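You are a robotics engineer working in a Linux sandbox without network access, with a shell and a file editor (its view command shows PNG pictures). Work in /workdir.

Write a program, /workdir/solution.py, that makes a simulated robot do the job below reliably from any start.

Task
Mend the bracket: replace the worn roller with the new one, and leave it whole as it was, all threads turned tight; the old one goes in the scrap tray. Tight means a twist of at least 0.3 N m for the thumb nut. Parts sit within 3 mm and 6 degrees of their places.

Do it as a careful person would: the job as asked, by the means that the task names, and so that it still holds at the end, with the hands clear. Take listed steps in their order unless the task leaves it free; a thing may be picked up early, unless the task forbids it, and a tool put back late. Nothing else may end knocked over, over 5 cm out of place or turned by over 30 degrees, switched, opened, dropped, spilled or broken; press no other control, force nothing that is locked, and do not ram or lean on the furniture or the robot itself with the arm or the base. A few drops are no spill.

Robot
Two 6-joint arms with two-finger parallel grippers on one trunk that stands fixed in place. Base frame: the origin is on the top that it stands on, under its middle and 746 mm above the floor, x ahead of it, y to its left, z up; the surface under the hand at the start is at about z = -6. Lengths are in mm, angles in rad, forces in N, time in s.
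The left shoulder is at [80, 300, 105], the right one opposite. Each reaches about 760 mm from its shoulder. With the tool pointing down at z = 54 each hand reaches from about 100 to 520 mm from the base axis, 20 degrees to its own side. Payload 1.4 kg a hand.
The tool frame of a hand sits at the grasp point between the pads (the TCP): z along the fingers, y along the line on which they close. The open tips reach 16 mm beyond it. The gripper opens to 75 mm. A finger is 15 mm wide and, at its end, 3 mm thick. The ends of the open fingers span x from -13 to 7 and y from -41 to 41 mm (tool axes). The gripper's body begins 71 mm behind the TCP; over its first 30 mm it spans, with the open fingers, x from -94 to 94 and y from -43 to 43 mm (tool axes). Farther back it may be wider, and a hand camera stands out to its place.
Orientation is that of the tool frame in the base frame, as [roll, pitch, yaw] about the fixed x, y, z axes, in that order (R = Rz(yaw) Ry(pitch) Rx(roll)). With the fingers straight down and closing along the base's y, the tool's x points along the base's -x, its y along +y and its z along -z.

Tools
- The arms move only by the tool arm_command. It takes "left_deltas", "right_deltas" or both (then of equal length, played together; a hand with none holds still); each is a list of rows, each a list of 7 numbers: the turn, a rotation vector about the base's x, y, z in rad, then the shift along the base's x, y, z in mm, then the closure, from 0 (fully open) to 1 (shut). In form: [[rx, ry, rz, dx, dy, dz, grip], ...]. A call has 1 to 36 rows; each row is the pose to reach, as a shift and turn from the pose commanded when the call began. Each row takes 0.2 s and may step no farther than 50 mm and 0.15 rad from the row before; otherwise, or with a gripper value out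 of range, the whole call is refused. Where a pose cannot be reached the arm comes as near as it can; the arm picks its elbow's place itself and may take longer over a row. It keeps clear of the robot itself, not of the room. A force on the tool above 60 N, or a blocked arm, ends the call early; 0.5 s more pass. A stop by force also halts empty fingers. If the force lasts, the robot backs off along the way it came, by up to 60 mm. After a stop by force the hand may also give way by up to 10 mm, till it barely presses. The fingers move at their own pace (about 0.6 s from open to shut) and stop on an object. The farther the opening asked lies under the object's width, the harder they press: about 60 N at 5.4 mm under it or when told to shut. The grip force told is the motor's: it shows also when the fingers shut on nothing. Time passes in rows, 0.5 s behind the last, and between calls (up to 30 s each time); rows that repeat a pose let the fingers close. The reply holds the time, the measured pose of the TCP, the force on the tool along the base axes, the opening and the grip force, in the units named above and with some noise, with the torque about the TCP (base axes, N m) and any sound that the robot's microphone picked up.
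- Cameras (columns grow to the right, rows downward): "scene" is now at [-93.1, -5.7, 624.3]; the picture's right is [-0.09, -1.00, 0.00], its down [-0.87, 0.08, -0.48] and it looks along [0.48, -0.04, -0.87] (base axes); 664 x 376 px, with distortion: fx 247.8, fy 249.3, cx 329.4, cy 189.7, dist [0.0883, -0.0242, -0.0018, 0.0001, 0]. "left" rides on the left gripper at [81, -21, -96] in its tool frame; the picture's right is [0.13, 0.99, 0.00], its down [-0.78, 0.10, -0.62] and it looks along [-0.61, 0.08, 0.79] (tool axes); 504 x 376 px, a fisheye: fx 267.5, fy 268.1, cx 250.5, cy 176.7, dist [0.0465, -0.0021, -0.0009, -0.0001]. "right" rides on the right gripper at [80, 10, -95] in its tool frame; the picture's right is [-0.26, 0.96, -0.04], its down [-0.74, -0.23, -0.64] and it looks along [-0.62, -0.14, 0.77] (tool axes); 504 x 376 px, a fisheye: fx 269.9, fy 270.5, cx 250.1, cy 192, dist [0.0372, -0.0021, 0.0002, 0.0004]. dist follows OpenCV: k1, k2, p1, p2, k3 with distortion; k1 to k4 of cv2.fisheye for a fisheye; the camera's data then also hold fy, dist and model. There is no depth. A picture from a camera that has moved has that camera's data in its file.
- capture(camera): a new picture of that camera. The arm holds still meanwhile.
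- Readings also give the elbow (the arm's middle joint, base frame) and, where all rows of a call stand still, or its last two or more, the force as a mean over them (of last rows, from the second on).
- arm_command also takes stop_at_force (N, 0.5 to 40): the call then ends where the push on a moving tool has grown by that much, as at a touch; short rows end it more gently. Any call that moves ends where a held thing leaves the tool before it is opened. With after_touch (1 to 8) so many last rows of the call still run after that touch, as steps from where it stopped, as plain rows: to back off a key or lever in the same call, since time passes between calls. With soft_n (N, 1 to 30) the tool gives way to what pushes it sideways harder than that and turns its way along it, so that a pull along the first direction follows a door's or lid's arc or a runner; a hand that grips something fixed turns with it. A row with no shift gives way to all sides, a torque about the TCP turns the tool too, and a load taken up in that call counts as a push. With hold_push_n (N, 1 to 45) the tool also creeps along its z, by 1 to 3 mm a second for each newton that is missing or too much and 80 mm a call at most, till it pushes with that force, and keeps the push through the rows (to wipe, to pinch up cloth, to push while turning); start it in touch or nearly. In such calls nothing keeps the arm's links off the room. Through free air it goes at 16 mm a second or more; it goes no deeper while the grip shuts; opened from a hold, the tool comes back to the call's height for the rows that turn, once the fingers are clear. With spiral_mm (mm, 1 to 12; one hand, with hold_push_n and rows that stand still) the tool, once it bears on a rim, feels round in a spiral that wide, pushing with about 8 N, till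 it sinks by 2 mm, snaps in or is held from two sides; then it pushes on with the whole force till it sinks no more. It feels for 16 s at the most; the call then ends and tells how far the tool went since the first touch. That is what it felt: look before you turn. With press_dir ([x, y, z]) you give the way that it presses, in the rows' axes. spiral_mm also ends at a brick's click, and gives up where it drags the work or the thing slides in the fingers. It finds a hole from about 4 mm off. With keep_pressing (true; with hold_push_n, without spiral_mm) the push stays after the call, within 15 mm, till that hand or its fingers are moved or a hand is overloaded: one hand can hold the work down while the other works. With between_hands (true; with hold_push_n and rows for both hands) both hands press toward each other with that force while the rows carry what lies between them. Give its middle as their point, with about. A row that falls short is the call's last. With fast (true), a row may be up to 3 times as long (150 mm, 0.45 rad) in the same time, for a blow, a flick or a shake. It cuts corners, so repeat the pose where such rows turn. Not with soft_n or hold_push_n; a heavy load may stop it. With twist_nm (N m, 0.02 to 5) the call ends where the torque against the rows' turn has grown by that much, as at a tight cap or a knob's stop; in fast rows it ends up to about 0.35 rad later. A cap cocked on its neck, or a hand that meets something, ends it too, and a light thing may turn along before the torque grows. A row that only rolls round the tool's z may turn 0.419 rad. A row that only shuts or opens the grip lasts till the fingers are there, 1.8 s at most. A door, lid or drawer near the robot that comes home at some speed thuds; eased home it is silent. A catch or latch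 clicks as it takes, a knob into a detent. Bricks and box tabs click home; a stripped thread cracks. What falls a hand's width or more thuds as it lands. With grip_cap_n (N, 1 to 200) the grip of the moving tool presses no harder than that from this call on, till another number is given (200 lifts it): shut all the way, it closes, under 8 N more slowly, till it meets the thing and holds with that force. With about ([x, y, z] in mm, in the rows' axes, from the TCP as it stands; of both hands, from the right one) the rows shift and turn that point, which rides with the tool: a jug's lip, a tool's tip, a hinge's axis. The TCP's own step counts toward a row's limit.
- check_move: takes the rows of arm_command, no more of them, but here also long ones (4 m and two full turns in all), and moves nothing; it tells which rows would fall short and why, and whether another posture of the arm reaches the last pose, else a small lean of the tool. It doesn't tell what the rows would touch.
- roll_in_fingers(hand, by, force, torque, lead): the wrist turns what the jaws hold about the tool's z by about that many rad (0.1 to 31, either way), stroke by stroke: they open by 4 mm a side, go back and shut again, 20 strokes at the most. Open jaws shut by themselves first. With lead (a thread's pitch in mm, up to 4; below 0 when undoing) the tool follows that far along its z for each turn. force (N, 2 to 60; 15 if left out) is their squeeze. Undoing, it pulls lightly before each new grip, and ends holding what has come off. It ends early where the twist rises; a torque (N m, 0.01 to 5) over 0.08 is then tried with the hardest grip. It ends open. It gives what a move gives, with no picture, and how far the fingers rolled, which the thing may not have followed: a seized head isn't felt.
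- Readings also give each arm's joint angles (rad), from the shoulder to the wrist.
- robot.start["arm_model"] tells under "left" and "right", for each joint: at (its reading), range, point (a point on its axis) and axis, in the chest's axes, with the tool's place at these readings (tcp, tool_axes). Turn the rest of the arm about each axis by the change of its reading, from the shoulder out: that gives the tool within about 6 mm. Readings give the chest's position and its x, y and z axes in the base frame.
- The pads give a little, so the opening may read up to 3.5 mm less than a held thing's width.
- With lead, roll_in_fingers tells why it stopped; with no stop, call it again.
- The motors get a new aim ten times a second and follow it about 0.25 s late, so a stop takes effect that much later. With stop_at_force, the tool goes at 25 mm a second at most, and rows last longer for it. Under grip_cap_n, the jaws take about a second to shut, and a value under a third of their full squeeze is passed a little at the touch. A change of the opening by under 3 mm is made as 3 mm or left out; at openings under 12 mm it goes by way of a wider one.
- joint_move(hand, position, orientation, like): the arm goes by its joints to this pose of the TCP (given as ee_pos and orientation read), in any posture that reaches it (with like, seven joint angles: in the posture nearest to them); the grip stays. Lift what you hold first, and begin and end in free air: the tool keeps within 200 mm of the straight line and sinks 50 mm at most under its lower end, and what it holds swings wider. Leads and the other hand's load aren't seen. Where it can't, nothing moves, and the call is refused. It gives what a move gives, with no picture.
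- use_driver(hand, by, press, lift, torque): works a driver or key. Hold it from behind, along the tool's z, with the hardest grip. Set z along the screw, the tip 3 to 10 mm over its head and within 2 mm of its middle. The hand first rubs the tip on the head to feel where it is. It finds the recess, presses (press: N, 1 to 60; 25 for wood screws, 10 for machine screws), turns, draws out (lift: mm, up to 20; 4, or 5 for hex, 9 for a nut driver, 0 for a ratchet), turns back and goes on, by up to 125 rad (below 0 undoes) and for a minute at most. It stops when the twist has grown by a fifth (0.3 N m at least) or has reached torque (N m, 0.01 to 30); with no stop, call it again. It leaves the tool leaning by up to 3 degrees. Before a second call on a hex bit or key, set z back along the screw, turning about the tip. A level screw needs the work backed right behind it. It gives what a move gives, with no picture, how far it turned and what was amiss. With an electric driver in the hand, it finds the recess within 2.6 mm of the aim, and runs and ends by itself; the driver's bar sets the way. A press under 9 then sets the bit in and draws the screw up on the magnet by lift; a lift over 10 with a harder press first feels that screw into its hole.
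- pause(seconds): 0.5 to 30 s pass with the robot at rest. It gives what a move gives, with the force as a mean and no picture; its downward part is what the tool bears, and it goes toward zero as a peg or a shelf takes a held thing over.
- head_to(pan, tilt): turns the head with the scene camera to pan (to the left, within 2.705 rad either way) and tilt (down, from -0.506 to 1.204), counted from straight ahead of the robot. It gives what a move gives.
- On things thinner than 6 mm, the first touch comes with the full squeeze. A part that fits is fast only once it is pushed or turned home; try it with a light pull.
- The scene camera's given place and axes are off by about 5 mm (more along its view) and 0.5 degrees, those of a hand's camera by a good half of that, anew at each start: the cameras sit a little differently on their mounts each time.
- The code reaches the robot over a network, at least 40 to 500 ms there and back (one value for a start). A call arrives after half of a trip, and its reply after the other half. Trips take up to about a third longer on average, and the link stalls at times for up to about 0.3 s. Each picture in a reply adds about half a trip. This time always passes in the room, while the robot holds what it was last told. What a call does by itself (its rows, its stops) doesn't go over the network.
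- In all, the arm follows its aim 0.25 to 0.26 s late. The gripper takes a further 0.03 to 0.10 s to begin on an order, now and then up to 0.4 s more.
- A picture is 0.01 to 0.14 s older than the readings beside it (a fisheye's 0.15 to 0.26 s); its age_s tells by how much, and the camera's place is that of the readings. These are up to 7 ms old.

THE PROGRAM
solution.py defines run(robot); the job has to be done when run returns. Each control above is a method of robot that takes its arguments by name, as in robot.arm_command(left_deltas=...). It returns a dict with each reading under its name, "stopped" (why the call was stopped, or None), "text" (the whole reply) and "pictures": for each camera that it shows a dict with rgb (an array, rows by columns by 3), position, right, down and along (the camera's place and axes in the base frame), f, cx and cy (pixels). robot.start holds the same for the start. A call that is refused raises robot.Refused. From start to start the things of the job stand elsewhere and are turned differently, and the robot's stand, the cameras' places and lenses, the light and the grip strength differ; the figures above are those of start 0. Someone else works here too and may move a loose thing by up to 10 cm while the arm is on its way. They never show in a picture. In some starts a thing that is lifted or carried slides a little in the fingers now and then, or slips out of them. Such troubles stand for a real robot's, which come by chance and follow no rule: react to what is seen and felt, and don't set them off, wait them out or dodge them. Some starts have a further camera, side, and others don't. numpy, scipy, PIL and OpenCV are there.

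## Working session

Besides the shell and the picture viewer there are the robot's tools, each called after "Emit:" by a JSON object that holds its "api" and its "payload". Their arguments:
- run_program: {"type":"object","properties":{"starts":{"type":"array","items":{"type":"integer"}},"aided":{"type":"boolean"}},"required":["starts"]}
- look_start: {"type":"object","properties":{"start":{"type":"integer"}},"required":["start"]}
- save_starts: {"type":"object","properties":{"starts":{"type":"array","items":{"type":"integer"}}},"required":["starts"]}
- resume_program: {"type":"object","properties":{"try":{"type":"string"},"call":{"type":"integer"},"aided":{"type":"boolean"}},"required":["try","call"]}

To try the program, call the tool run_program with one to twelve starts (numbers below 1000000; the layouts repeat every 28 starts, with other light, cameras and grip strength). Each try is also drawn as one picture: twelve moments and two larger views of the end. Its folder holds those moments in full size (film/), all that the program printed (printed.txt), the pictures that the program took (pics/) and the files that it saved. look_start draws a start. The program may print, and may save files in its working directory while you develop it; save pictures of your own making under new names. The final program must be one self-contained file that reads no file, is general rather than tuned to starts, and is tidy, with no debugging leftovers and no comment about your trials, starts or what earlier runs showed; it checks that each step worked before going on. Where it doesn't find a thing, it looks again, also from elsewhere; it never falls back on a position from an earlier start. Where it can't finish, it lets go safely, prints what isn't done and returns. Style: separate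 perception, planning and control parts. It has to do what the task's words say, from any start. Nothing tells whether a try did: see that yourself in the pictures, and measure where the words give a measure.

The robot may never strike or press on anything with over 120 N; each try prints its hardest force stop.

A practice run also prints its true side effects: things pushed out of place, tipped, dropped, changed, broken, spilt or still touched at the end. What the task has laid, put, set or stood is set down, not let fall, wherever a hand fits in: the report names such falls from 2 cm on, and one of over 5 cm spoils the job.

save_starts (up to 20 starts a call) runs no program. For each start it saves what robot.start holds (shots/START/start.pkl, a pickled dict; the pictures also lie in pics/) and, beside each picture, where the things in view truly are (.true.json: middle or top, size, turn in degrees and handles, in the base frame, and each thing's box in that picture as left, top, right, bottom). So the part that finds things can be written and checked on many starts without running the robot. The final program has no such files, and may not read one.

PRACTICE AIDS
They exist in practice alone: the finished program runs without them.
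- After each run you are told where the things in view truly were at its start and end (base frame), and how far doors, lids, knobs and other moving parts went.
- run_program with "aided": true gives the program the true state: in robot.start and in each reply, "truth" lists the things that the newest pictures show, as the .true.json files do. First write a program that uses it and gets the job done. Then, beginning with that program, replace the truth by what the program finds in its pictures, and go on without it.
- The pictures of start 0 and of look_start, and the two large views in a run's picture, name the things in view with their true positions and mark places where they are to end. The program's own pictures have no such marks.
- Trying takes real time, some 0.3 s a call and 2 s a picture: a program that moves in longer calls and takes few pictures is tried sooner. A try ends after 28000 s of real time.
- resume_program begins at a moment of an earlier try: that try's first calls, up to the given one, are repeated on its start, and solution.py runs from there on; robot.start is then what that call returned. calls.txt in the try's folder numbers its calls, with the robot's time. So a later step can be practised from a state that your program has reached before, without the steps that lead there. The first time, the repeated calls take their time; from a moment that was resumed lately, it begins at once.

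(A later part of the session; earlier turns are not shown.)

```bash
cd /workdir && cat src/g_scene.py src/h_plan.py
```

```text
# ======================================================================================
# Perception: where the things are
# ======================================================================================

UNSEATED = 0.01  # the rise of a part that is at its seat but not known to be home


class Part:
    """One part. It is held by an arm, on its post at some rise over its seat, lying at a pose, or lost."""

    def __init__(self, name, kind, post=0.0, rise=0.0):
        self.name, self.kind, self.post, self.rise = name, kind, post, rise
        self.pose = self.holder = self.grip = self.grip_doubt = None
        self.decoys = []

    @property
    def seated(self):
        return self.rise == 0 and not self.holder


class Scene:
    """What is known of the bracket, its parts, the tray and the table, and the looking that updates it."""

    def __init__(self, robot, calibration, arms):
        self.robot, self.calibration, self.arms = robot, calibration, arms
        self.parts = {(kind, post): Part(name, kind, post) for post in (-POST_X, POST_X) for name, kind in (
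            ("retaining ring", RING), ("spacer", SPACER), ("bush", BUSH), ("thumb nut", NUT))}
        self.parts[BRACE, 0] = Part("axle brace", BRACE)
        self.parts[IDLER, 0] = Part("idler arm", IDLER)
        self.tray = None
        self.bare = np.zeros(GRID.shape[:2], bool)
        self.fixed_cameras = [name for name in robot.start["pictures"] if name not in calibration.chains]
        for arm in arms:
            mount, quality = find_mount(robot.start["pictures"][arm.side], arm.stated_mount, arm.opening)
            calibration.mounts[arm.side] = mount if quality > 0.5 else arm.stated_mount

    @property
    def size(self):
        return self.calibration.size

    def on_bracket(self, x, z, y=0.0):
        return self.calibration.bracket @ pose_of(np.array([x, y, z]) * self.size)

    def seat(self, part):
        return self.on_bracket(part.post, SEATS[part.kind])

    def pose(self, part):
        if part.holder:
            return part.holder.tool @ part.grip
        return part.pose if part.rise is None else raised(self.seat(part), part.rise)

    def bracket_model(self, but=None):
        parts = [part for part in self.parts.values() if part.seated and part is not but]
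        return [(PLATE, self.calibration.bracket)] + [(part.kind.solids, self.seat(part)) for part in parts]

    def loose_model(self, but=None, held=True):
        parts = [part for part in self.parts.values() if part is not but and not part.seated
                 and (held if part.holder else self.pose(part) is not None)]
        return [(part.kind.solids, self.pose(part)) for part in parts] + [(TRAY, self.tray)] * (self.tray is not None)

    def is_over_post(self, part):
        return norm((self.pose(part) - self.seat(part))[:2, 3]) < 8

    def over_plate(self, point):
        return (np.abs(apply(inv(self.calibration.bracket), point)[:2]) < PLATE[0].core * self.size).all()

    def photo(self, arm, picture=None):
        picture = picture or arm.picture()
        photo = Photo(picture, self.calibration.camera(arm.side, arm.angles))
        for corners in hand_pieces(arm.opening):
            photo.block(apply(arm.tool, corners), 3)
        for other in self.arms:
            if other is not arm:
                photo.block_balls(*other.balls())
        return photo

    def fixed_photos(self, pictures=None):
        for name in self.fixed_cameras:
            picture = (pictures or self.robot.capture(camera=name)["pictures"])[name]
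            photo = Photo(picture, raised(stated_pose(picture), TABLE_UNDER_BASE))
            for arm in self.arms:
                photo.block_balls(*arm.balls())
            yield photo

    def find_bracket(self, photo):
        """Looks for the whole bracket anywhere in a photo."""
        best, found = 0.62, None
        for guess in bracket_guesses(photo):
            self.calibration.place_bracket(guess)
            match = photo.match(self.bracket_model(), self.size, spread(5, 5, 15, 0.01, 0.01, 0.03), good=0.7)
            if match.quality > best and match.count > 150:
                pose = guess @ nudge(match.offset)
                best, found = match.quality, flat_pose(*photo.on_level(photo.pixels(pose[:3, 3]), 0)[:2], yaw_of(pose))
        if found is not None:
            self.calibration.place_bracket(found)
        return found is not None

    def look_at_bracket(self, arm, shifts=(1, 10, 50)):
        """Corrects the calibration by a picture of the bracket, which may have shifted. None if it isn't seen."""
        calibration, picture = self.calibration, arm.picture()
        photo = self.photo(arm, picture)
        sensitivity = calibration.sensitivity(arm.side, arm.angles)
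        for shift in shifts:
            doubt = sensitivity @ calibration.doubt @ sensitivity.T + spread(shift, shift, 0, 0, 0, shift / 200)
            match = photo.match(self.bracket_model(), self.size, doubt, self.loose_model(), good=0.75)
            if match.count > 60 and match.quality > 0.6:
                calibration.loosen("bracket", [shift, shift, shift / 200])
                calibration.learn(sensitivity, match)
                return self.photo(arm, picture)
        return None

    def name_rollers(self, photos):
        """Tells the worn roller from the sound one, whose tyre is blue, and adds them and the new one."""
        blueness = {}
        for post in (-POST_X, POST_X):
            middle, samples = self.on_bracket(post, SEATS[ROLLER] + ROLLER.height / 2)[:3, 3], []
            for photo in photos:
                ways = [along(bearing(photo.camera[:3, 3] - middle) + a) for a in np.linspace(-0.9, 0.9, 15)]
                points = middle + np.array(ways) * self.size * ROLLER.width / 2
                points = points[photo.unhidden(points, self.bracket_model(), self.size)]
                samples += list(np.log(photo.pick(photo.rgb, photo.pixels(points)) + 12) @ BLUE)
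            blueness[post] = np.median(samples) if samples else np.nan
        if not abs(blueness[POST_X] - blueness[-POST_X]) > 0.3:
            raise Trouble("the worn roller can't be told from the sound one")
        post = min(blueness, key=blueness.get)
        self.parts[ROLLER, -post] = Part("sound roller", ROLLER, -post)
        self.parts[ROLLER, post] = Part("new roller", ROLLER, post, rise=None)
        self.parts[WORN_ROLLER, post] = Part("worn roller", WORN_ROLLER, post)
        return post

    def chart_table(self, photo):
        """Adds the bare table top that a photo shows to the chart."""
        beside = (np.abs(apply(inv(self.calibration.bracket), GRID)[..., :2]) - PLATE[0].core).max(-1)
        self.bare |= Overhead(photo, 0).plain((self.bare | (beside < 80)) & (beside > 10), 0.011) & (beside > 0)

    def is_free(self, kind, pose, photo):
        """Whether the table is still bare where a part is to lie. If not, the chart loses that place."""
        under = gap_to([(kind.solids, pose)], self.size, GRID) < 8
        points = GRID[under][photo.unhidden(GRID[under], self.bracket_model() + self.loose_model(), self.size, margin=7)]
        free = (~at_cells(Overhead(photo, 0).plain(self.bare, 0.024), points)).sum() < 12
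        self.bare &= free | ~under
        return free

    def spot(self, part, photo):
        """Looks for a loose part in a photo, first where it lay last, and notes its pose."""
        kind, others = part.kind, self.bracket_model() + self.loose_model(but=part)

        def fit(guess, sideways, height, turn):
            doubt = spread(sideways, sideways, height, 0.002, 0.002, 1e-4 if kind.is_round else turn)
            match = photo.match([(kind.solids, guess)], self.size, doubt, others, good=0.85)
            pose = guess @ nudge(match.offset)
            return match.quality * (match.count > 0.9 * kind.width), flat_pose(*pose[:2, 3], yaw_of(pose), pose[2, 3])

        fits = [(0, None)] if part.pose is None else [fit(part.pose, 4, 0.5, 0.03)]
        if fits[0][0] < 0.72:
            for blob in Overhead(photo, kind.height / 2).blobs(kind.colour, kind.width):
                pixel = photo.pixels(blob.middle + UP * kind.height / 2)
                level = PLATE_TOP * self.size * self.over_plate(photo.on_level(pixel, PLATE_TOP + kind.height / 2))
                middle = photo.on_level(pixel, level + kind.height / 2)
                if photo.unhidden(middle[None], others, self.size)[0] and \
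                        all(norm(middle - decoy) > 25 for decoy in part.decoys):
                    for yaw in blob.yaw + np.array([0] if kind.is_round else [0, np.pi]):
                        guess = flat_pose(*middle[:2], yaw, level) @ flat_pose(*-kind.solids[0].at * self.size)
                        fits.append(fit(guess, 5 if kind.is_round else 12, 1, 0.08))
        quality, pose = max(fits, key=score_of)
        if quality > 0.65:
            part.pose = pose
        return quality > 0.65

    def spot_tray(self, photo):
        tray = find_tray(photo)
        self.tray = self.tray if tray is None else tray
        return tray is not None

    def gauge(self, part, photo):
        """Measures how a held part sits in the fingers. Tells whether it was seen there."""
        model = [([solid.untinted() for solid in part.kind.solids], self.pose(part))]
        loose = spread(3, 0.5, 3, 0.01, 0.04, 1e-4 if part.kind.is_round else 0.015)
        match = photo.match(model, self.size, loose, good=0.85)
        if match.quality < 0.55:
            return False
        scatter = part.grip_doubt + inv(match.information + inv(loose))
        has_slid = match.offset @ np.linalg.solve(scatter, match.offset) > 12
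        part.grip_doubt = inv(match.information + inv(loose if has_slid else part.grip_doubt))
        part.grip = part.grip @ nudge(part.grip_doubt @ match.pull)
        return True

    def height_over_seat(self, part, photo, guess=0.0):
        """How far a part that is on its post stands above its seat; None if it isn't seen there."""
        model = [(part.kind.solids, raised(self.seat(part), guess))]
        others = self.bracket_model(but=part)
        match = photo.match(model, self.size, spread(0.4, 0.4, 4, 0.005, 0.005, 0.005), others)
        return guess + match.offset[2] if match.quality > 0.55 else None


# ======================================================================================
# Planning
# ======================================================================================

POINTING_DOWN = np.diag([-1.0, 1.0, -1.0, 1.0])
TO_TIPS = pose_of((0, 0, TIP))
HOVER = POST_TOP + 6  # the height of a part's underside when it is lined up with its post
CARRY = 130.0  # the height at which anything passes over the bracket
PRESS_OPENING = 14.0
SMALL_LEANS = (0.0, 0.08, 0.16, 0.24, 0.32, -0.12)
ALL_LEANS = SMALL_LEANS + (0.45, -0.3, 0.6, 0.7, 0.8)


def hand_pose(tips, heading, lean=0.0):
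    """The tool's pose with its fingertips at a point, facing a heading, the fingers tipped ahead by lean."""
    return flat_pose(tips[0], tips[1], heading, tips[2]) @ pose_of(turn=(0, -lean, 0)) @ POINTING_DOWN @ inv(TO_TIPS)


def tips_of(tool):
    return tool[:3, 3] + TIP * tool[:3, 2]


def heading_of(tool):
    return bearing(np.cross(tool[:3, 1], UP))


def hand_balls(opening, mount):
    """Centres and radii of balls that fill the fingers, the gripper's body and its camera, in the tool frame."""
    balls = [(*mount[:3, 3] - 8 * mount[:3, 2], 24), (40, 0, -110, 22), (-44, 0, -135, 36), (-44, 0, -180, 40)]
    balls += [(x, y, -92, 21) for x in (-73, -44, -13) for y in (-28, 0, 28)]
    for z in (14, 7, -2, -12, -25, -40, -58):
        rear, front, inner, outer = (np.interp(-z, -FINGER[:, 4], column) for column in FINGER.T[:4])
        radius = max(2, (outer - inner) / 2)
        balls += [(x, side * (opening / 2 + outer - radius), z, radius)
                  for x in np.linspace(rear + radius, front - radius, 4) for side in (1, -1)]
    return np.array(balls)[:, :3], np.array(balls)[:, 3]


class Planner:
    """Chooses grasps, places to lay parts aside and a way to hold the plate down.

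    A grasp is the tool's pose in the part's frame.
    """

    def __init__(self, scene):
        self.scene = scene

    def worker_and_helper(self):
        posts = [self.scene.on_bracket(x, 0)[:3, 3] for x in (-POST_X, POST_X)]
        return sorted(self.scene.arms, key=lambda arm: max(norm(post - arm.foot) for post in posts))

    def bracket_views(self, arm):
        """Hand poses that show the bracket from several sides and with the wrist at several angles."""
        facing = bearing(self.scene.on_bracket(0, 0)[:3, 3] - arm.foot)
        for x, height, roll in ((0, 145, 0), (70, 150, -0.8), (60, 138, 0.7), (-70, 150, 1.1), (-80, 138, -0.6)):
            way = self.scene.on_bracket(x, 0)[:3, 3] - arm.foot
            beyond = max(0, norm(way) - 420)
            tips = arm.foot + way * np.clip(norm(way), 200, 420) / norm(way) + UP * height
            yield hand_pose(tips, facing + roll / (1 + beyond / 80), min(0.45, beyond / 300))

    @staticmethod
    def table_views(arm, radius=215):
        return [hand_pose(arm.foot + along(swing) * radius + UP * 190, swing, -0.1) for swing in (1.2, 0.4, -0.4, -1.2)]

    @staticmethod
    def rest(arm):
        return hand_pose(arm.foot + [225, 0, 170], 0)

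    def charts(self):
        """For each cell, its distance from all that isn't bare table, and from things that may be tall."""
        scene = self.scene
        known = gap_to(scene.bracket_model()[:1] + scene.loose_model(held=False), scene.size, GRID) < 25
        unknown = ndimage.binary_opening(~(scene.bare | known), iterations=7)
        distance = ndimage.distance_transform_edt
        return distance(ndimage.binary_closing(scene.bare), CELL), distance(~unknown, CELL) - distance(unknown, CELL)

    def clearance(self, arm, tool, opening, but=None):
        """How far the hand stays from the table and the things on it."""
        centres, radii = hand_balls(opening, self.scene.calibration.mounts[arm.side])
        centres = apply(tool, centres)
        model = self.scene.bracket_model(but) + self.scene.loose_model(but, held=False)
        gaps = np.minimum(gap_to(model, self.scene.size, centres), np.where(radii > 10, centres[:, 2], 1000))
        return (gaps - radii).min()

    def grasp_of(self, kind, turn, lean):
        return hand_pose(kind.grip_point * self.scene.size + UP, turn, lean)

    @staticmethod
    def rolls(limit=1.8):
        return sorted(np.linspace(-limit, limit, 13), key=abs)

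    def turns(self, arm, kind, pose):
        """The headings, in a part's frame, from which it can be gripped."""
        if kind.is_round:
            return bearing(pose[:3, 3] - arm.foot) - yaw_of(pose) + np.array(self.rolls())
        return [np.pi, 0.0]

    def setting(self, arm, kind, grasp, pose, limit=1.8):
        """The pose, turned if the part is round, in which the arm best holds it there; and its misfit."""
        options = [pose]
        if kind.is_round:
            yaw = bearing(pose[:3, 3] - arm.foot) - heading_of(grasp)
            options = [flat_pose(*pose[:2, 3], yaw + roll, pose[2, 3]) for roll in self.rolls(limit)]
        best = (pose, np.inf)
        for option in options:
            best = min(best, (option, arm.misfit(option @ grasp)), key=lambda pair: pair[1])
            if best[1] == 0:
                break
        return best

    def post_grasp(self, arm, part):
        """A grasp with which a part can be drawn straight up off its post."""
        seat, hover = self.scene.seat(part), self.scene.on_bracket(part.post, HOVER)
        grasps = [self.grasp_of(part.kind, turn, lean) for lean in SMALL_LEANS
                  for turn in self.turns(arm, part.kind, seat)[:7]]
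        return min(grasps, key=lambda grasp: arm.misfit(hover @ grasp) + arm.misfit(seat @ grasp))

    def table_grasp(self, arm, part, leans, onward=None):
        """A free grasp on a loose part that also lets the arm hold it level at the onward pose, or None."""
        kind, opening = part.kind, min(FULL_OPENING, part.kind.width + 14)
        room = self.charts()[1]
        options = []
        for lean in leans:
            for rank, turn in enumerate(self.turns(arm, kind, part.pose)):
                grasp = self.grasp_of(kind, turn, lean)
                if rank == 0 or not kind.is_round:
                    misfit = 0 if onward is None else self.setting(arm, kind, grasp, onward, 1.0)[1]
                tool = part.pose @ grasp
                crowding = max(0, 30 - at_cells(room, apply(tool, (-94, 0, -90))))
                clearance = self.clearance(arm, tool, opening, part)
                if misfit < 0.15 and clearance > 1:
                    options.append((20 * misfit + abs(lean) + rank / 40 + crowding / 100 + 1 / min(clearance, 12), grasp))
        for _, grasp in sorted(options, key=score_of):
            if arm.misfit(part.pose @ grasp) == 0 and arm.may_go(raised(part.pose @ grasp, 40), part.pose @ grasp):
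                return grasp
        return None

    def ways_to_turn(self, arm, nut):
        """Costs, pairs of a lean and of how far the hand rolls to either side, and the poses that these take."""
        seat, hover = self.scene.seat(nut), self.scene.on_bracket(nut.post, HOVER)
        facing = bearing(hover[:3, 3] - arm.foot) - yaw_of(hover)
        for sweep in (1.6, 1.3, 1.0, 0.7):
            options = []
            for lean in SMALL_LEANS:
                grasps = [self.grasp_of(NUT, facing + roll, lean) for roll in np.linspace(-sweep, sweep, 7)]
                cost = 800 * max(arm.misfit(hover @ grasp) for grasp in grasps) + 60 * abs(lean) + 40 / sweep
                options.append((cost, (lean, sweep), [pose @ grasp for grasp in grasps for pose in (hover, seat)]))
            yield min(options, key=score_of)

    def ways_to_pull(self, arm, part):
        """Costs, grasps with which to pull a part off, and the poses that these take."""
        seat, hover = self.scene.seat(part), self.scene.on_bracket(part.post, HOVER)
        for turn in self.turns(arm, part.kind, seat):
            grasps = [self.grasp_of(part.kind, turn, lean) for lean in SMALL_LEANS[:5]]
            misfit, grasp = min(((arm.misfit(hover @ grasp), grasp) for grasp in grasps), key=score_of)
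            yield 300 * misfit, grasp, [raised(seat, rise) @ grasp for rise in (75, 50, 25, 0)]

    def parking(self, arm, part, taker, shunned=None):
        """A free place on the table for a held part, from where the taker can pick it up again."""
        scene, kind, grasp = self.scene, part.kind, inv(part.grip)
        bare, room = self.charts()
        model = scene.bracket_model()[:1] + scene.loose_model(held=False)
        free = np.minimum(bare + 8, gap_to(model, scene.size, GRID))
        spots = GRID[::4, ::4][free[::4, ::4] > 22 + kind.width / 2]
        for hand in (arm, taker):
            way = spots - hand.foot
            spots = spots[(np.abs(norm(way, axis=1) - 315) < 125) & (way[:, 0] > 0)]
        costs = norm(spots - scene.on_bracket(part.post, 0)[:3, 3], axis=1) / 2
        costs += sum(2 * np.maximum(0, norm(spots - hand.foot, axis=1) - 300) for hand in (arm, taker))
        costs += 3 * np.maximum(0, 60 - at_cells(room, spots))
        if shunned is not None:
            costs -= norm(spots - shunned.foot, axis=1).clip(0, 650)
        for spot in spots[np.argsort(costs)]:
            for roll in self.rolls(1.5)[:5 if kind.is_round else None]:
                yaw = bearing(spot - arm.foot) + roll - heading_of(grasp)
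                pose = flat_pose(*spot[:2], yaw) @ flat_pose(-kind.grip_point[0] * scene.size, 0)
                tool = pose @ grasp
                if at_cells(free, apply(pose, kind.footprint * scene.size)).min() > 22 and \
                        at_cells(room, apply(tool, (-94, 0, -90))) > 10 and \
                        self.clearance(arm, tool, kind.width + 14, part) > 14 and \
                        arm.misfit(tool) == 0 and arm.may_go(raised(tool, 40), tool):
                    return pose
        raise Trouble(f"there is no free place for the {part.name}")

    def presses(self, arm, part):
        """Costs, poses in which the fingertips hold the plate down for work on a part, and their balls."""
        scene, room = self.scene, self.charts()[1]
        obstacles = [(POSTS, scene.calibration.bracket)] + scene.bracket_model()[1:] + scene.loose_model()
        fingers = np.vstack(hand_pieces(PRESS_OPENING)[1:])
        hand, widths = hand_balls(PRESS_OPENING, scene.calibration.mounts[arm.side])
        places = {138: 0, 48: 8, 10: 11} if part.kind is RING else dict.fromkeys((138, 48, -48, -138), 0)
        for x, y, veer, lean, roll in itertools.product(places, (-44, -34, 0, 34, 44), (-0.5, 0, 0.5),
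                                                        (0.3, 0.5, 0.7, 0.85, 1.0), (-1.5, -0.8, 0, 0.8, 1.5)):
            point = scene.on_bracket(x * np.sign(part.post), PLATE_TOP, y)[:3, 3]
            tool = hand_pose(point, bearing(point - arm.foot) + veer, lean) @ flat_pose(0, 0, roll)
            tool = pose_of(point - min(apply(tool, fingers), key=lambda corner: corner[2])) @ tool
            centres = apply(tool, hand)
            over_plate = np.where(widths > 10, centres[:, 2] - point[2], 1000)
            clearance = (np.minimum(gap_to(obstacles, scene.size, centres), over_plate) - widths).min()
            if clearance > 5 and arm.misfit(tool) == 0:
                centres, radii = arm.balls(tool, PRESS_OPENING)
                crowding = (radii - at_cells(room, centres))[norm(centres - point, axis=1) < 250].max()
                cost = places[x] + abs(y) / 8 + 10 * abs(veer) + 3 * abs(roll) + 25 * lean
                yield cost + max(0, crowding) / 3 + 2 * max(0, 14 - clearance), tool, centres, radii

    def holds(self, worker, helper, part):
        """Ways to work on a part, each with the worker's poses and one for the helper that clears them, best first."""
        presses, options = list(self.presses(helper, part)), []
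        for cost, way, tools in (self.ways_to_turn if part.kind is NUT else self.ways_to_pull)(worker, part):
            centres, radii = map(np.concatenate, zip(*(worker.balls(tool, FULL_OPENING) for tool in tools)))
            for more, press, others, widths in presses:
                gap = (cdist(centres, others) - radii[:, None] - widths).min()
                if gap > 8:
                    options.append((cost + more + max(0, 30 - gap), way, tools, press))
        return [option[1:] for option in sorted(options, key=score_of)]
```

```bash
cd /workdir && cat src/a_geometry.py src/b_shapes.py src/c_parts.py; cat tools/build.sh; cat tools/rec.py; cat tools/onetry.py
```

```text
"""Replaces the worn roller of a dryer roller bracket.

Lengths are in mm and angles in rad. The world frame lies close to the robot's base frame, with the
table top at z = 0. Poses are 4 x 4 matrices.
"""
import contextlib
import copy
import functools
import itertools

import cv2
import numpy as np
from scipy import ndimage
from scipy.spatial.distance import cdist
from scipy.spatial.transform import Rotation

# ======================================================================================
# Geometry
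# ======================================================================================

UP = np.array([0.0, 0.0, 1.0])
norm = np.linalg.norm
inv = np.linalg.inv


class Trouble(Exception):
    """A step has not worked."""


def score_of(option):
    return option[0]


def wrap(angle):
    return (angle + np.pi) % (2 * np.pi) - np.pi


def bearing(vector):
    return np.arctan2(vector[1], vector[0])


def along(angle):
    return np.array([np.cos(angle), np.sin(angle), 0.0])


def rotation(vector):
    return cv2.Rodrigues(np.asarray(vector, float))[0]


def pose_of(shift=(0, 0, 0), turn=(0, 0, 0)):
    pose = np.eye(4)
    pose[:3, :3], pose[:3, 3] = rotation(turn), shift
    return pose


def flat_pose(x, y, yaw=0.0, z=0.0):
    return pose_of((x, y, z), (0, 0, yaw))


def nudge(six):
    return pose_of(six[:3], six[3:])


def six_of(pose):
    return np.r_[pose[:3, 3], Rotation.from_matrix(pose[:3, :3]).as_rotvec()]


def apply(pose, points):
    return np.asarray(points, float) @ pose[:3, :3].T + pose[:3, 3]


def raised(pose, height):
    return pose_of(UP * height) @ pose


def turned(pose, turn, pivot):
    return pose_of(pivot, turn) @ pose_of(-pivot) @ pose


def turn_between(start, end):
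    return Rotation.from_matrix(end[:3, :3] @ start[:3, :3].T).as_rotvec()


def yaw_of(pose):
    return bearing(pose[:3, 0])


def tilt_of(pose):
    return np.arccos(np.clip(pose[2, 2], -1, 1))


def jacobian(function, x, step=1e-5):
    here = function(x)
    return np.stack([(function(x + step * e) - here) / step for e in np.eye(len(x))], -1)


def spread(*sigmas):
    return np.diag(np.square(np.array(sigmas, float)))


# ======================================================================================
# Perception: the shapes of the things, at their nominal size
# ======================================================================================

# The way in which the colour changes from just outside an outline to just inside it.
RED, GREEN, BLUE = (1, -0.6, -0.4), (-0.7, 1, -0.3), (-0.8, -0.2, 1)
YELLOW, LIGHT, DARK = (0.55, 0.45, -1), (0.45, 0.55, 0.7), (-0.58, -0.58, -0.58)
EITHER = (0, 0, 0)


class Solid:
    """An upright profile of (radius, height) pairs, swept round a point or a core rectangle.

    With a single pair it is a flat mark. Without a tint it only hides what lies behind it.
    """

    def __init__(self, profile, tint, at=(0, 0), core=(0, 0), gap=3.0):
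        self.profile, self.tint = np.array(profile, float), tint
        self.at, self.core = np.array(at, float), np.array(core, float)
        self.is_mark = len(profile) == 1
        self.radius = self.profile[:, 0].max()
        steps = max(3, round(self.radius * np.pi / 2 / gap)) if self.radius > 0 else 0
        angles = (np.arange(4 * steps) + 0.5) * np.pi / 2 / max(steps, 1)
        normals = [(np.cos(a), np.sin(a)) for a in angles]
        corners = [np.sign(n) for n in normals]
        for axis, order in ((0, 1), (1, -1)):
            count = round(self.core[axis] / gap * 1.2)
            for side in (1, -1):
                corners += [((2 * k + 1) / count - 1, side)[::order] for k in range(count)]
                normals += [(0, side)[::order]] * count
        self.corners = np.array(corners)
        self.normals = np.c_[normals, np.zeros(len(normals))]

    def outline(self, eye):
        """Edge points with their tangents and outward ways, and which of them the eye sees."""
        out = self.normals
        foot = np.c_[self.corners * self.core + self.at, np.zeros(len(out))]
        rise = np.diff(self.profile, axis=0)
        faces = np.vstack([[0, -1], rise[:, ::-1] * [1, -1] / norm(rise, axis=1)[:, None], [0, 1]])
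        pieces = []
        for (radius, height), below, above in zip(self.profile, faces, faces[1:]):
            points = foot + radius * out + height * UP
            sight = np.c_[((eye - points) * out).sum(1), eye[2] - points[:, 2]]
            seen = sight[:, 1] > 0 if self.is_mark else (sight @ below) * (sight @ above) < 0
            slant = (1, 0) if self.is_mark else below + above
            pieces.append((points, np.cross(UP, out), slant[0] * out + slant[1] * UP, seen))
        if not self.core.any():
            toward = eye[:2] - self.at
            for (radius, height), (wider, higher) in zip(self.profile, rise):
                cosine = (radius + wider * (eye[2] - height) / higher) / max(norm(toward), 1e-6)
                share = np.array([[0.2], [0.5], [0.8]])
                for side in (1, -1):
                    way = along(bearing(toward) + side * np.arccos(np.clip(cosine, -1, 1)))
                    slope = way * wider + UP * higher
                    points = np.r_[self.at, height] + way * radius + share * slope
                    pieces.append((points, np.tile(slope / higher, (3, 1)), np.tile(way, (3, 1)),
                                   np.full(3, abs(cosine) < 0.9 and higher > 4)))
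        return [np.concatenate(column) for column in zip(*pieces)]

    def hides(self, eye, points, margin):
        """Which of the points lie behind this solid."""
        sight = eye - points
        climb = np.where(np.abs(sight[:, 2]) < 1e-6, 1e-6, sight[:, 2])
        ends = np.sort(np.clip((self.profile[[0, -1], 1:] - points[:, 2]) / climb, 0.003, 1), axis=0)
        shares = ends[0] + np.linspace(0, 1, 9)[:, None] * (ends[1] - ends[0])
        off = points[:, :2] + shares[..., None] * sight[:, :2] - self.at
        distance = norm(np.maximum(np.abs(off) - self.core, 0), axis=2).min(0)
        return (distance < self.radius + margin) & (ends[1] > ends[0])

    def distance(self, points):
        aside = norm(np.maximum(np.abs(points[..., :2] - self.at) - self.core, 0), axis=-1) - self.radius
        above = np.maximum(points[..., 2] - self.profile[-1, 1], self.profile[0, 1] - points[..., 2])
        return np.hypot(np.maximum(aside, 0), np.maximum(above, 0))

    def untinted(self):
        twin = copy.copy(self)
        twin.tint = None if self.tint is None else EITHER
        return twin


def gap_to(model, size, points):
    """How far each point is from the nearest solid of a model, a list of (solids, world pose) pairs."""
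    gap = np.full(points.shape[:-1], 1000.0)
    for solids, pose in model:
        local = apply(inv(pose), points) / size
        for solid in solids:
            if not solid.is_mark:
                gap = np.minimum(gap, solid.distance(local) * size)
    return gap


def drum(radius, low, high, bevel=0.0):
    if not bevel:
        return [(radius, low), (radius, high)]
    return [(radius - bevel, low), (radius, low + bevel), (radius, high - bevel), (radius - bevel, high)]


def hole(radius, height, tint, at=(0, 0)):
    return Solid([(radius, height)], -np.array(tint), at, gap=1.8)


class Kind:
    """A sort of part: its solids from its underside up, where the fingertips go and how hard they squeeze."""

    def __init__(self, solids, colour, grip_height, squeeze, grip_x=0.0, holes=(0.0,)):
        self.solids, self.colour, self.squeeze, self.holes = solids, colour, squeeze, holes
        self.grip_point = np.array([grip_x, 0.0, grip_height])
        self.is_round = not solids[0].core.any()
        self.width = 2 * (solids[0].radius + solids[0].core[1])
        self.height = max(solid.profile[-1, 1] for solid in solids)
        rims = [solid.outline(1000 * UP)[0] for solid in solids]
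        self.footprint = np.vstack(rims)[::4] * [1, 1, 0]


# The bracket's frame lies on the table under the middle of the plate; the idler sits on the post at -x.
POST_X, PIN_X, PULLEY_X = 95.0, -58.0, -15.9
PLATE_TOP, SHANK_TOP, PIN_TOP, POST_TOP = 15.45, 67.2, 86.3, 109.0
THREAD_PITCH, THREAD_LENGTH = 1.25, 6.3

POSTS = [Solid(drum(*section), None, (x, 0)) for x in (-POST_X, POST_X)
         for section in ((11, PLATE_TOP, 24), (6, 24, SHANK_TOP), (4, SHANK_TOP, POST_TOP))]
PLATE = [Solid([(0, PLATE_TOP)], EITHER, core=(149.9, 59.9)),
         Solid([(0, PLATE_TOP)], EITHER, (0, -41.9), core=(50.2, 8.2)),
         Solid(drum(1, 0, PLATE_TOP - 0.5), None, core=(149, 59), gap=50),
         *(hole(3.4, PLATE_TOP, LIGHT, (x, y)) for x in (-138.4, 138.4) for y in (-42, 42)), *POSTS]

ROLLER = Kind([Solid(drum(27.75, 0, 24.2, 2), BLUE), hole(21.2, 24.2, BLUE)], BLUE, 14.0, 25)
WORN_ROLLER = Kind([Solid(drum(27.75, 0, 24.2, 2), DARK)], DARK, 14.0, 25)
RING = Kind([Solid(drum(14.65, 0, 8.1), YELLOW, gap=2)], YELLOW, 4.5, 40)
SPACER = Kind([Solid(drum(11.05, 0, 12.1), EITHER, gap=2)], LIGHT, 6.0, 20)
BRACE = Kind([Solid(drum(11.2, 0, 10), DARK, core=(100.7, 3.5)), Solid(drum(12, 10, 18.1), None, (POST_X, 0)),
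              Solid(drum(2.8, 10, 17), LIGHT, (PIN_X, 0), gap=1.5)], DARK, 3.5, 50, holes=(-POST_X, POST_X))
IDLER = Kind([Solid(drum(7.3, 0, 8), YELLOW, (-57.5, 0), core=(44.5, 5.55)), hole(3.55, 8, YELLOW, (PIN_X, 0)),
              hole(4.5, 8, YELLOW, (-POST_X, 0)), Solid(drum(21, 8.9, 31.4), LIGHT, (PULLEY_X, 0)),
              Solid(drum(6.05, 31.4, 32.6), DARK, (PULLEY_X, 0), gap=2)], YELLOW, 4.5, 50, -70.0, (-POST_X, PIN_X))
BUSH = Kind([Solid(drum(11.45, 0, 8.8), GREEN, gap=2)], GREEN, 5.0, 15)
NUT = Kind([Solid(drum(14.55, 5.8, 20, 1), RED, gap=2), hole(3.9, 20, RED), Solid(drum(9, 0, 5.8), None)],
           RED, 9.5, 20)

TRAY_FLOOR, TRAY_HEIGHT = 4.0, 27.0
TRAY = [Solid(drum(12, 0, TRAY_HEIGHT), None, core=(56, 46), gap=20)]

# What sits on a post from the bottom up, each with the height of its underside.
SEATS = {ROLLER: 23.8, WORN_ROLLER: 23.8, RING: 48.4, SPACER: 56.5, BRACE: 69.0, IDLER: 79.0, BUSH: 87.1, NUT: 96.0}


#!/bin/bash
# build.sh [run step [stop]] [extra files via EXTRA]
cd /workdir
{ cat src/*.py; echo; if [ -n "$1" -a "$1" != "-" ]; then echo "RESUME=('$1',$2)"; else echo RESUME=None; fi; echo "STOP=${3:-None}"; cat $EXTRA tools/rec.py; } > solution.py
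python -m py_compile solution.py && { [ -n "$1" -a "$1" != "-" ] && grep "== step $2 " runs/$1/trace.txt; true; }


# ---- development only: records every call, traces, checkpoints
import pickle as _pickle, time as _time, traceback as _tb, sys as _sys
class _Rec:
    def __init__(s,robot): s._r=robot; s.start=robot.start; s.Refused=robot.Refused; s.log=[]; s.truth=robot.start.get('truth'); s.n=0; s.views=[]; s.t=0
    def __getattr__(s,name):
        def call(**kw):
            t=_time.time(); s.n+=1; r=getattr(s._r,name)(**kw); q=dict(r); s.truth=r.get('truth',s.truth); s.t=r.get('time',s.t)
            q['pictures']={k:{**p,'rgb':cv2.imencode('.png',p['rgb'])[1]} for k,p in r.get('pictures',{}).items()}
            for p in r.get('pictures',{}).values(): p['n']=s.n
            s.log.append((name,kw,q,_time.time()-t,s.n))
            ex=[l[:230] for l in r['text'].split('\n') if not l.startswith(('left_','right_','time','chest','head','taken','stops so far','every row is in')) and 'joints allow' not in l]
            if ex: print('   #',s.n,name,ex)
            return r
        return call
_G=globals(); _J=[None]; _R=[None]
class _P(_pickle.Pickler):
    def persistent_id(s,o):
        if isinstance(o,_Rec): return 'robot'
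        if isinstance(o,(Kind,type)):
            for k,v in _G.items():
                if v is o and (isinstance(o,Kind) or o.__module__==Kind.__module__): return k
class _U(_pickle.Unpickler):
    def persistent_load(s,k): return _R[0] if k=='robot' else _G[k]
def _st(a):
    sc=_J[0].scene; B=inv(sc.calibration.bracket); T=B@a.tool; e=six_of(inv(a.goal@TO_TIPS)@a.tool@TO_TIPS)*[1,1,1,1e3,1e3,1e3]
    t=f"{a.side[0]} tips {(tips_of(T)/sc.size).round(1)} err {e.round(1)} F {a.force} Tz {a.torque[2]} o {a.opening}"
    if a.load: P=B@sc.pose(a.load); t+=f" part {(apply(P,[(x*sc.size,0,0) for x in a.load.kind.holes])/sc.size).round(1).ravel()}"
    return t
def _trace(cls,name,after):
    f=getattr(cls,name)
    def g(*a,**k):
        r=f(*a,**k); t=after(r,*a,**k)
        if t: print(f' {_R[0].n} {name}',t)
        return r
    setattr(cls,name,g)
def _caller():
    f=_sys._getframe(); out=[]
    while f and len(out)<3:
        if f.f_code.co_name not in('g','<lambda>','_caller','follow','<genexpr>'): out.append(f.f_code.co_name)
        f=f.f_back
    return '<'.join(out)
_pi=Photo.__init__
def _init(s,picture,camera): _pi(s,picture,camera); s.n=picture.get('n',0)
Photo.__init__=_init
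def _m(m,ph,model,size,doubt,others=(),good=1):
    mo=model[0][1]@nudge(m.offset)@inv(model[0][1])
    _R[0].views.append(dict(n=ph.n,tag=_caller(),camera=ph.camera,pose=mo@model[0][1],size=size,pts=ph.edges([(q,mo@p) for q,p in model],size,others)[0],blocked=np.packbits(ph.blocked)))
    return f"[{_caller()}] n={m.count} q={m.quality:.2f} {(m.offset*[1,1,1,57,57,57]).round(1)}"
_trace(Photo,'match',_m)
_trace(Arm,'play',lambda r,a,*x,**k:f'[{_caller()}] '+_st(a))
_trace(Scene,'gauge',lambda r,s,part,ph:f'{r} '+_st(part.holder))
_trace(Scene,'spot',lambda r,s,part,ph,**k:f'{part.name} {r} '+(str(part.pose[:3,3].round(1)) if r else ''))
_at=Job.attempt; _K=[-1]
def _attempt(s,words,action):
    _J[0]=s; R=_R[0]
    if _K[0]<RESUME[1] if RESUME else False: _K[0]+=1; return True
    if STOP is not None and _K[0]>=STOP: raise SystemExit
    print(f'== step {_K[0]} {words} call {R.n} t {R.t} size {s.scene.size:.4f} bracket',s.scene.calibration.state[-3:]*[1,1,57.3]); _P(open(f'state{_K[0]}.pkl','wb')).dump((R.n,R.start,s.__dict__)); _K[0]+=1
    return _at(s,words,action)
Job.attempt=_attempt
_ji=Job.__init__
def _jinit(s,robot):
    if not RESUME: return _ji(s,robot)
    robot.n,robot.start,d=_U(open(f'/workdir/runs/{RESUME[0]}/state{RESUME[1]}.pkl','rb')).load(); _ji(s,robot); s.__dict__.update(d); s.arms[0].other,s.arms[1].other=s.arms[::-1]
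Job.__init__=_jinit
_run=run
def run(robot):
    np.set_printoptions(precision=2,suppress=True,linewidth=250)
    R=_R[0]=_Rec(robot); t=_time.time(); out=_sys.stdout; _sys.stdout=open('trace.txt','w',buffering=1)
    try: _run(R)
    except SystemExit: pass
    except Exception: print('CRASH',_tb.format_exc().replace('\n','\nCRASH '))
    finally:
        _sys.stdout=out; L=open('trace.txt').read().split('\n')
        print('\n'.join(l[:200] for l in L if l and not l.startswith((' ','==')))[-900:]); print([l[:60] for l in L if l.startswith('==')][-1:])
        _pickle.dump((R.start,R.log),open('log.pkl','wb')); _pickle.dump(R.views,open('views.pkl','wb')); print('real',round(_time.time()-t),'cpu',round(_time.process_time()))
Arm.sounds=""
Handler.holding=False
ATTEMPTS=2
def _gu(s,undone): print('Not done',undone[0])
Job.give_up=_gu
```

```bash
cd /workdir && cat tools/tr.sh; W=260 tools/tr.sh 015_start19 872 890
```

```text
#!/bin/bash
# tr.sh run from to : compact trace between call numbers
awk -v a=${2:-0} -v b=${3:-99999} '{n=($1=="#")?$2:$1; if (n+0>0) cur=n+0; if ((cur>=a&&cur<=b)) print}' /workdir/runs/$1/trace.txt | sed -E 's/ +/ /g; s/\[ /[/g; s/ \]/]/g; s/ play//; s/<(attempt|remove|install)//g; s/_m<//; s/look_at_bracket<look_at_bracket/bracket/; s/ err \[[^]]*\]/'"${ERR:+&}"'/' | cut -c1-${W:-190}
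 872 [turn_nut<go<_tighten] r tips [95.8 -9.9 106.3] F [0. -1.6 1.3] Tz 0.47 o 26.6 part [96.1 -9.7 95.5]
 T -0.457 Tz 0.47 t6 -0.55 lag 0.066 o 26.6 helper [329.7 -31.2 16.3] [1.8 -2.1 17.9]
 873 [turn_nut<go<_tighten] r tips [96.3 -9.6 106.4] F [-1. -1.2 -0.8] Tz 0.53 o 26.4 part [96.6 -9.5 95.6]
 T -0.488 Tz 0.53 t6 -0.6 lag 0.075 o 26.4 helper [329.6 -31.2 16.3] [0.5 -1.8 17.8]
 874 [turn_nut<go<_tighten] r tips [96.9 -9.2 106.6] F [-0.3 -3. 1.7] Tz 0.53 o 26.4 part [97.2 -9. 95.7]
 T -0.523 Tz 0.53 t6 -0.68 lag 0.081 o 26.4 helper [329.6 -31.2 16.3] [2. -1.5 17.1]
 875 [turn_nut<go<_tighten] r tips [97.2 -9.2 106.5] F [-0.2 -2.6 1.5] Tz 0.56 o 26.2 part [97.6 -9. 95.7]
 T -0.553 Tz 0.56 t6 -0.69 lag 0.089 o 26.2 helper [329.7 -31.2 16.3] [0.8 -1.2 17.5]
 876 [turn_nut<go<_tighten] r tips [97.4 -9.2 106.6] F [-1. -1.7 0.9] Tz 0.62 o 25.9 part [97.8 -9. 95.8]
 T -0.589 Tz 0.62 t6 -0.72 lag 0.095 o 25.9 helper [329.7 -31.2 16.3] [2. -0.7 17.6]
 877 [turn_nut<go<_tighten] r tips [98. -9.2 106.6] F [0. -2. 1.2] Tz 0.65 o 25.9 part [98.3 -9.1 95.8]
 T -0.631 Tz 0.65 t6 -0.74 lag 0.096 o 25.9 helper [329.7 -31.2 16.3] [0.2 -1.8 17.4]
 878 [turn_nut<go<_tighten] r tips [98.4 -9.2 106.7] F [-1. -3.2 -1.] Tz 0.59 o 25.9 part [98.8 -9.1 95.9]
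 T -0.673 Tz 0.59 t6 -0.74 lag 0.096 o 25.9 helper [329.7 -31.2 16.3] [1.3 -0.6 17.3]
 879 [turn_nut<go<_tighten] r tips [98.9 -9.9 106.6] F [-0.9 -2.8 1.6] Tz 0.55 o 25.7 part [99.3 -9.8 95.8]
 T -0.721 Tz 0.55 t6 -0.68 lag 0.09 o 25.7 helper [329.7 -31.1 16.3] [1.7 0.1 17.2]
 880 [turn_nut<go<_tighten] r tips [98.6 -11. 106.5] F [-1.6 -3.7 -0.8] Tz 0.71 o 25.7 part [99. -10.9 95.7]
 T -0.737 Tz 0.71 t6 -0.89 lag 0.111 o 25.7 helper [329.7 -31.1 16.3] [1.8 -1.4 18.2]
 # 881 arm_command ['stopped in row 2 (right hand): the held thing left the tool; the commanded pose is now the measured one']
 882 [travel<go_to_rest<plate_held] r tips [152.3 -19.1 180.1] F [1.2 0.9 0.2] Tz 0.0 o 74.6
 883 [ease_off<plate_held<__exit__] l tips [-124.9 49.3 21.] F [0.7 -0.7 4.] Tz -0.02 o 14.9
 884 [move<travel<go_to_rest] l tips [-123.7 49.3 138.6] F [-1.8 2.6 -2.5] Tz -0.02 o 14.9
 885 [travel<go_to_rest<plate_held] l tips [-485.6 21. 178.1] F [-1.4 -0.4 0.1] Tz 0.02 o 74.6
While trying to fit the thumb nut: the thumb nut slipped out of the fingers
Not done fit the thumb nut
```

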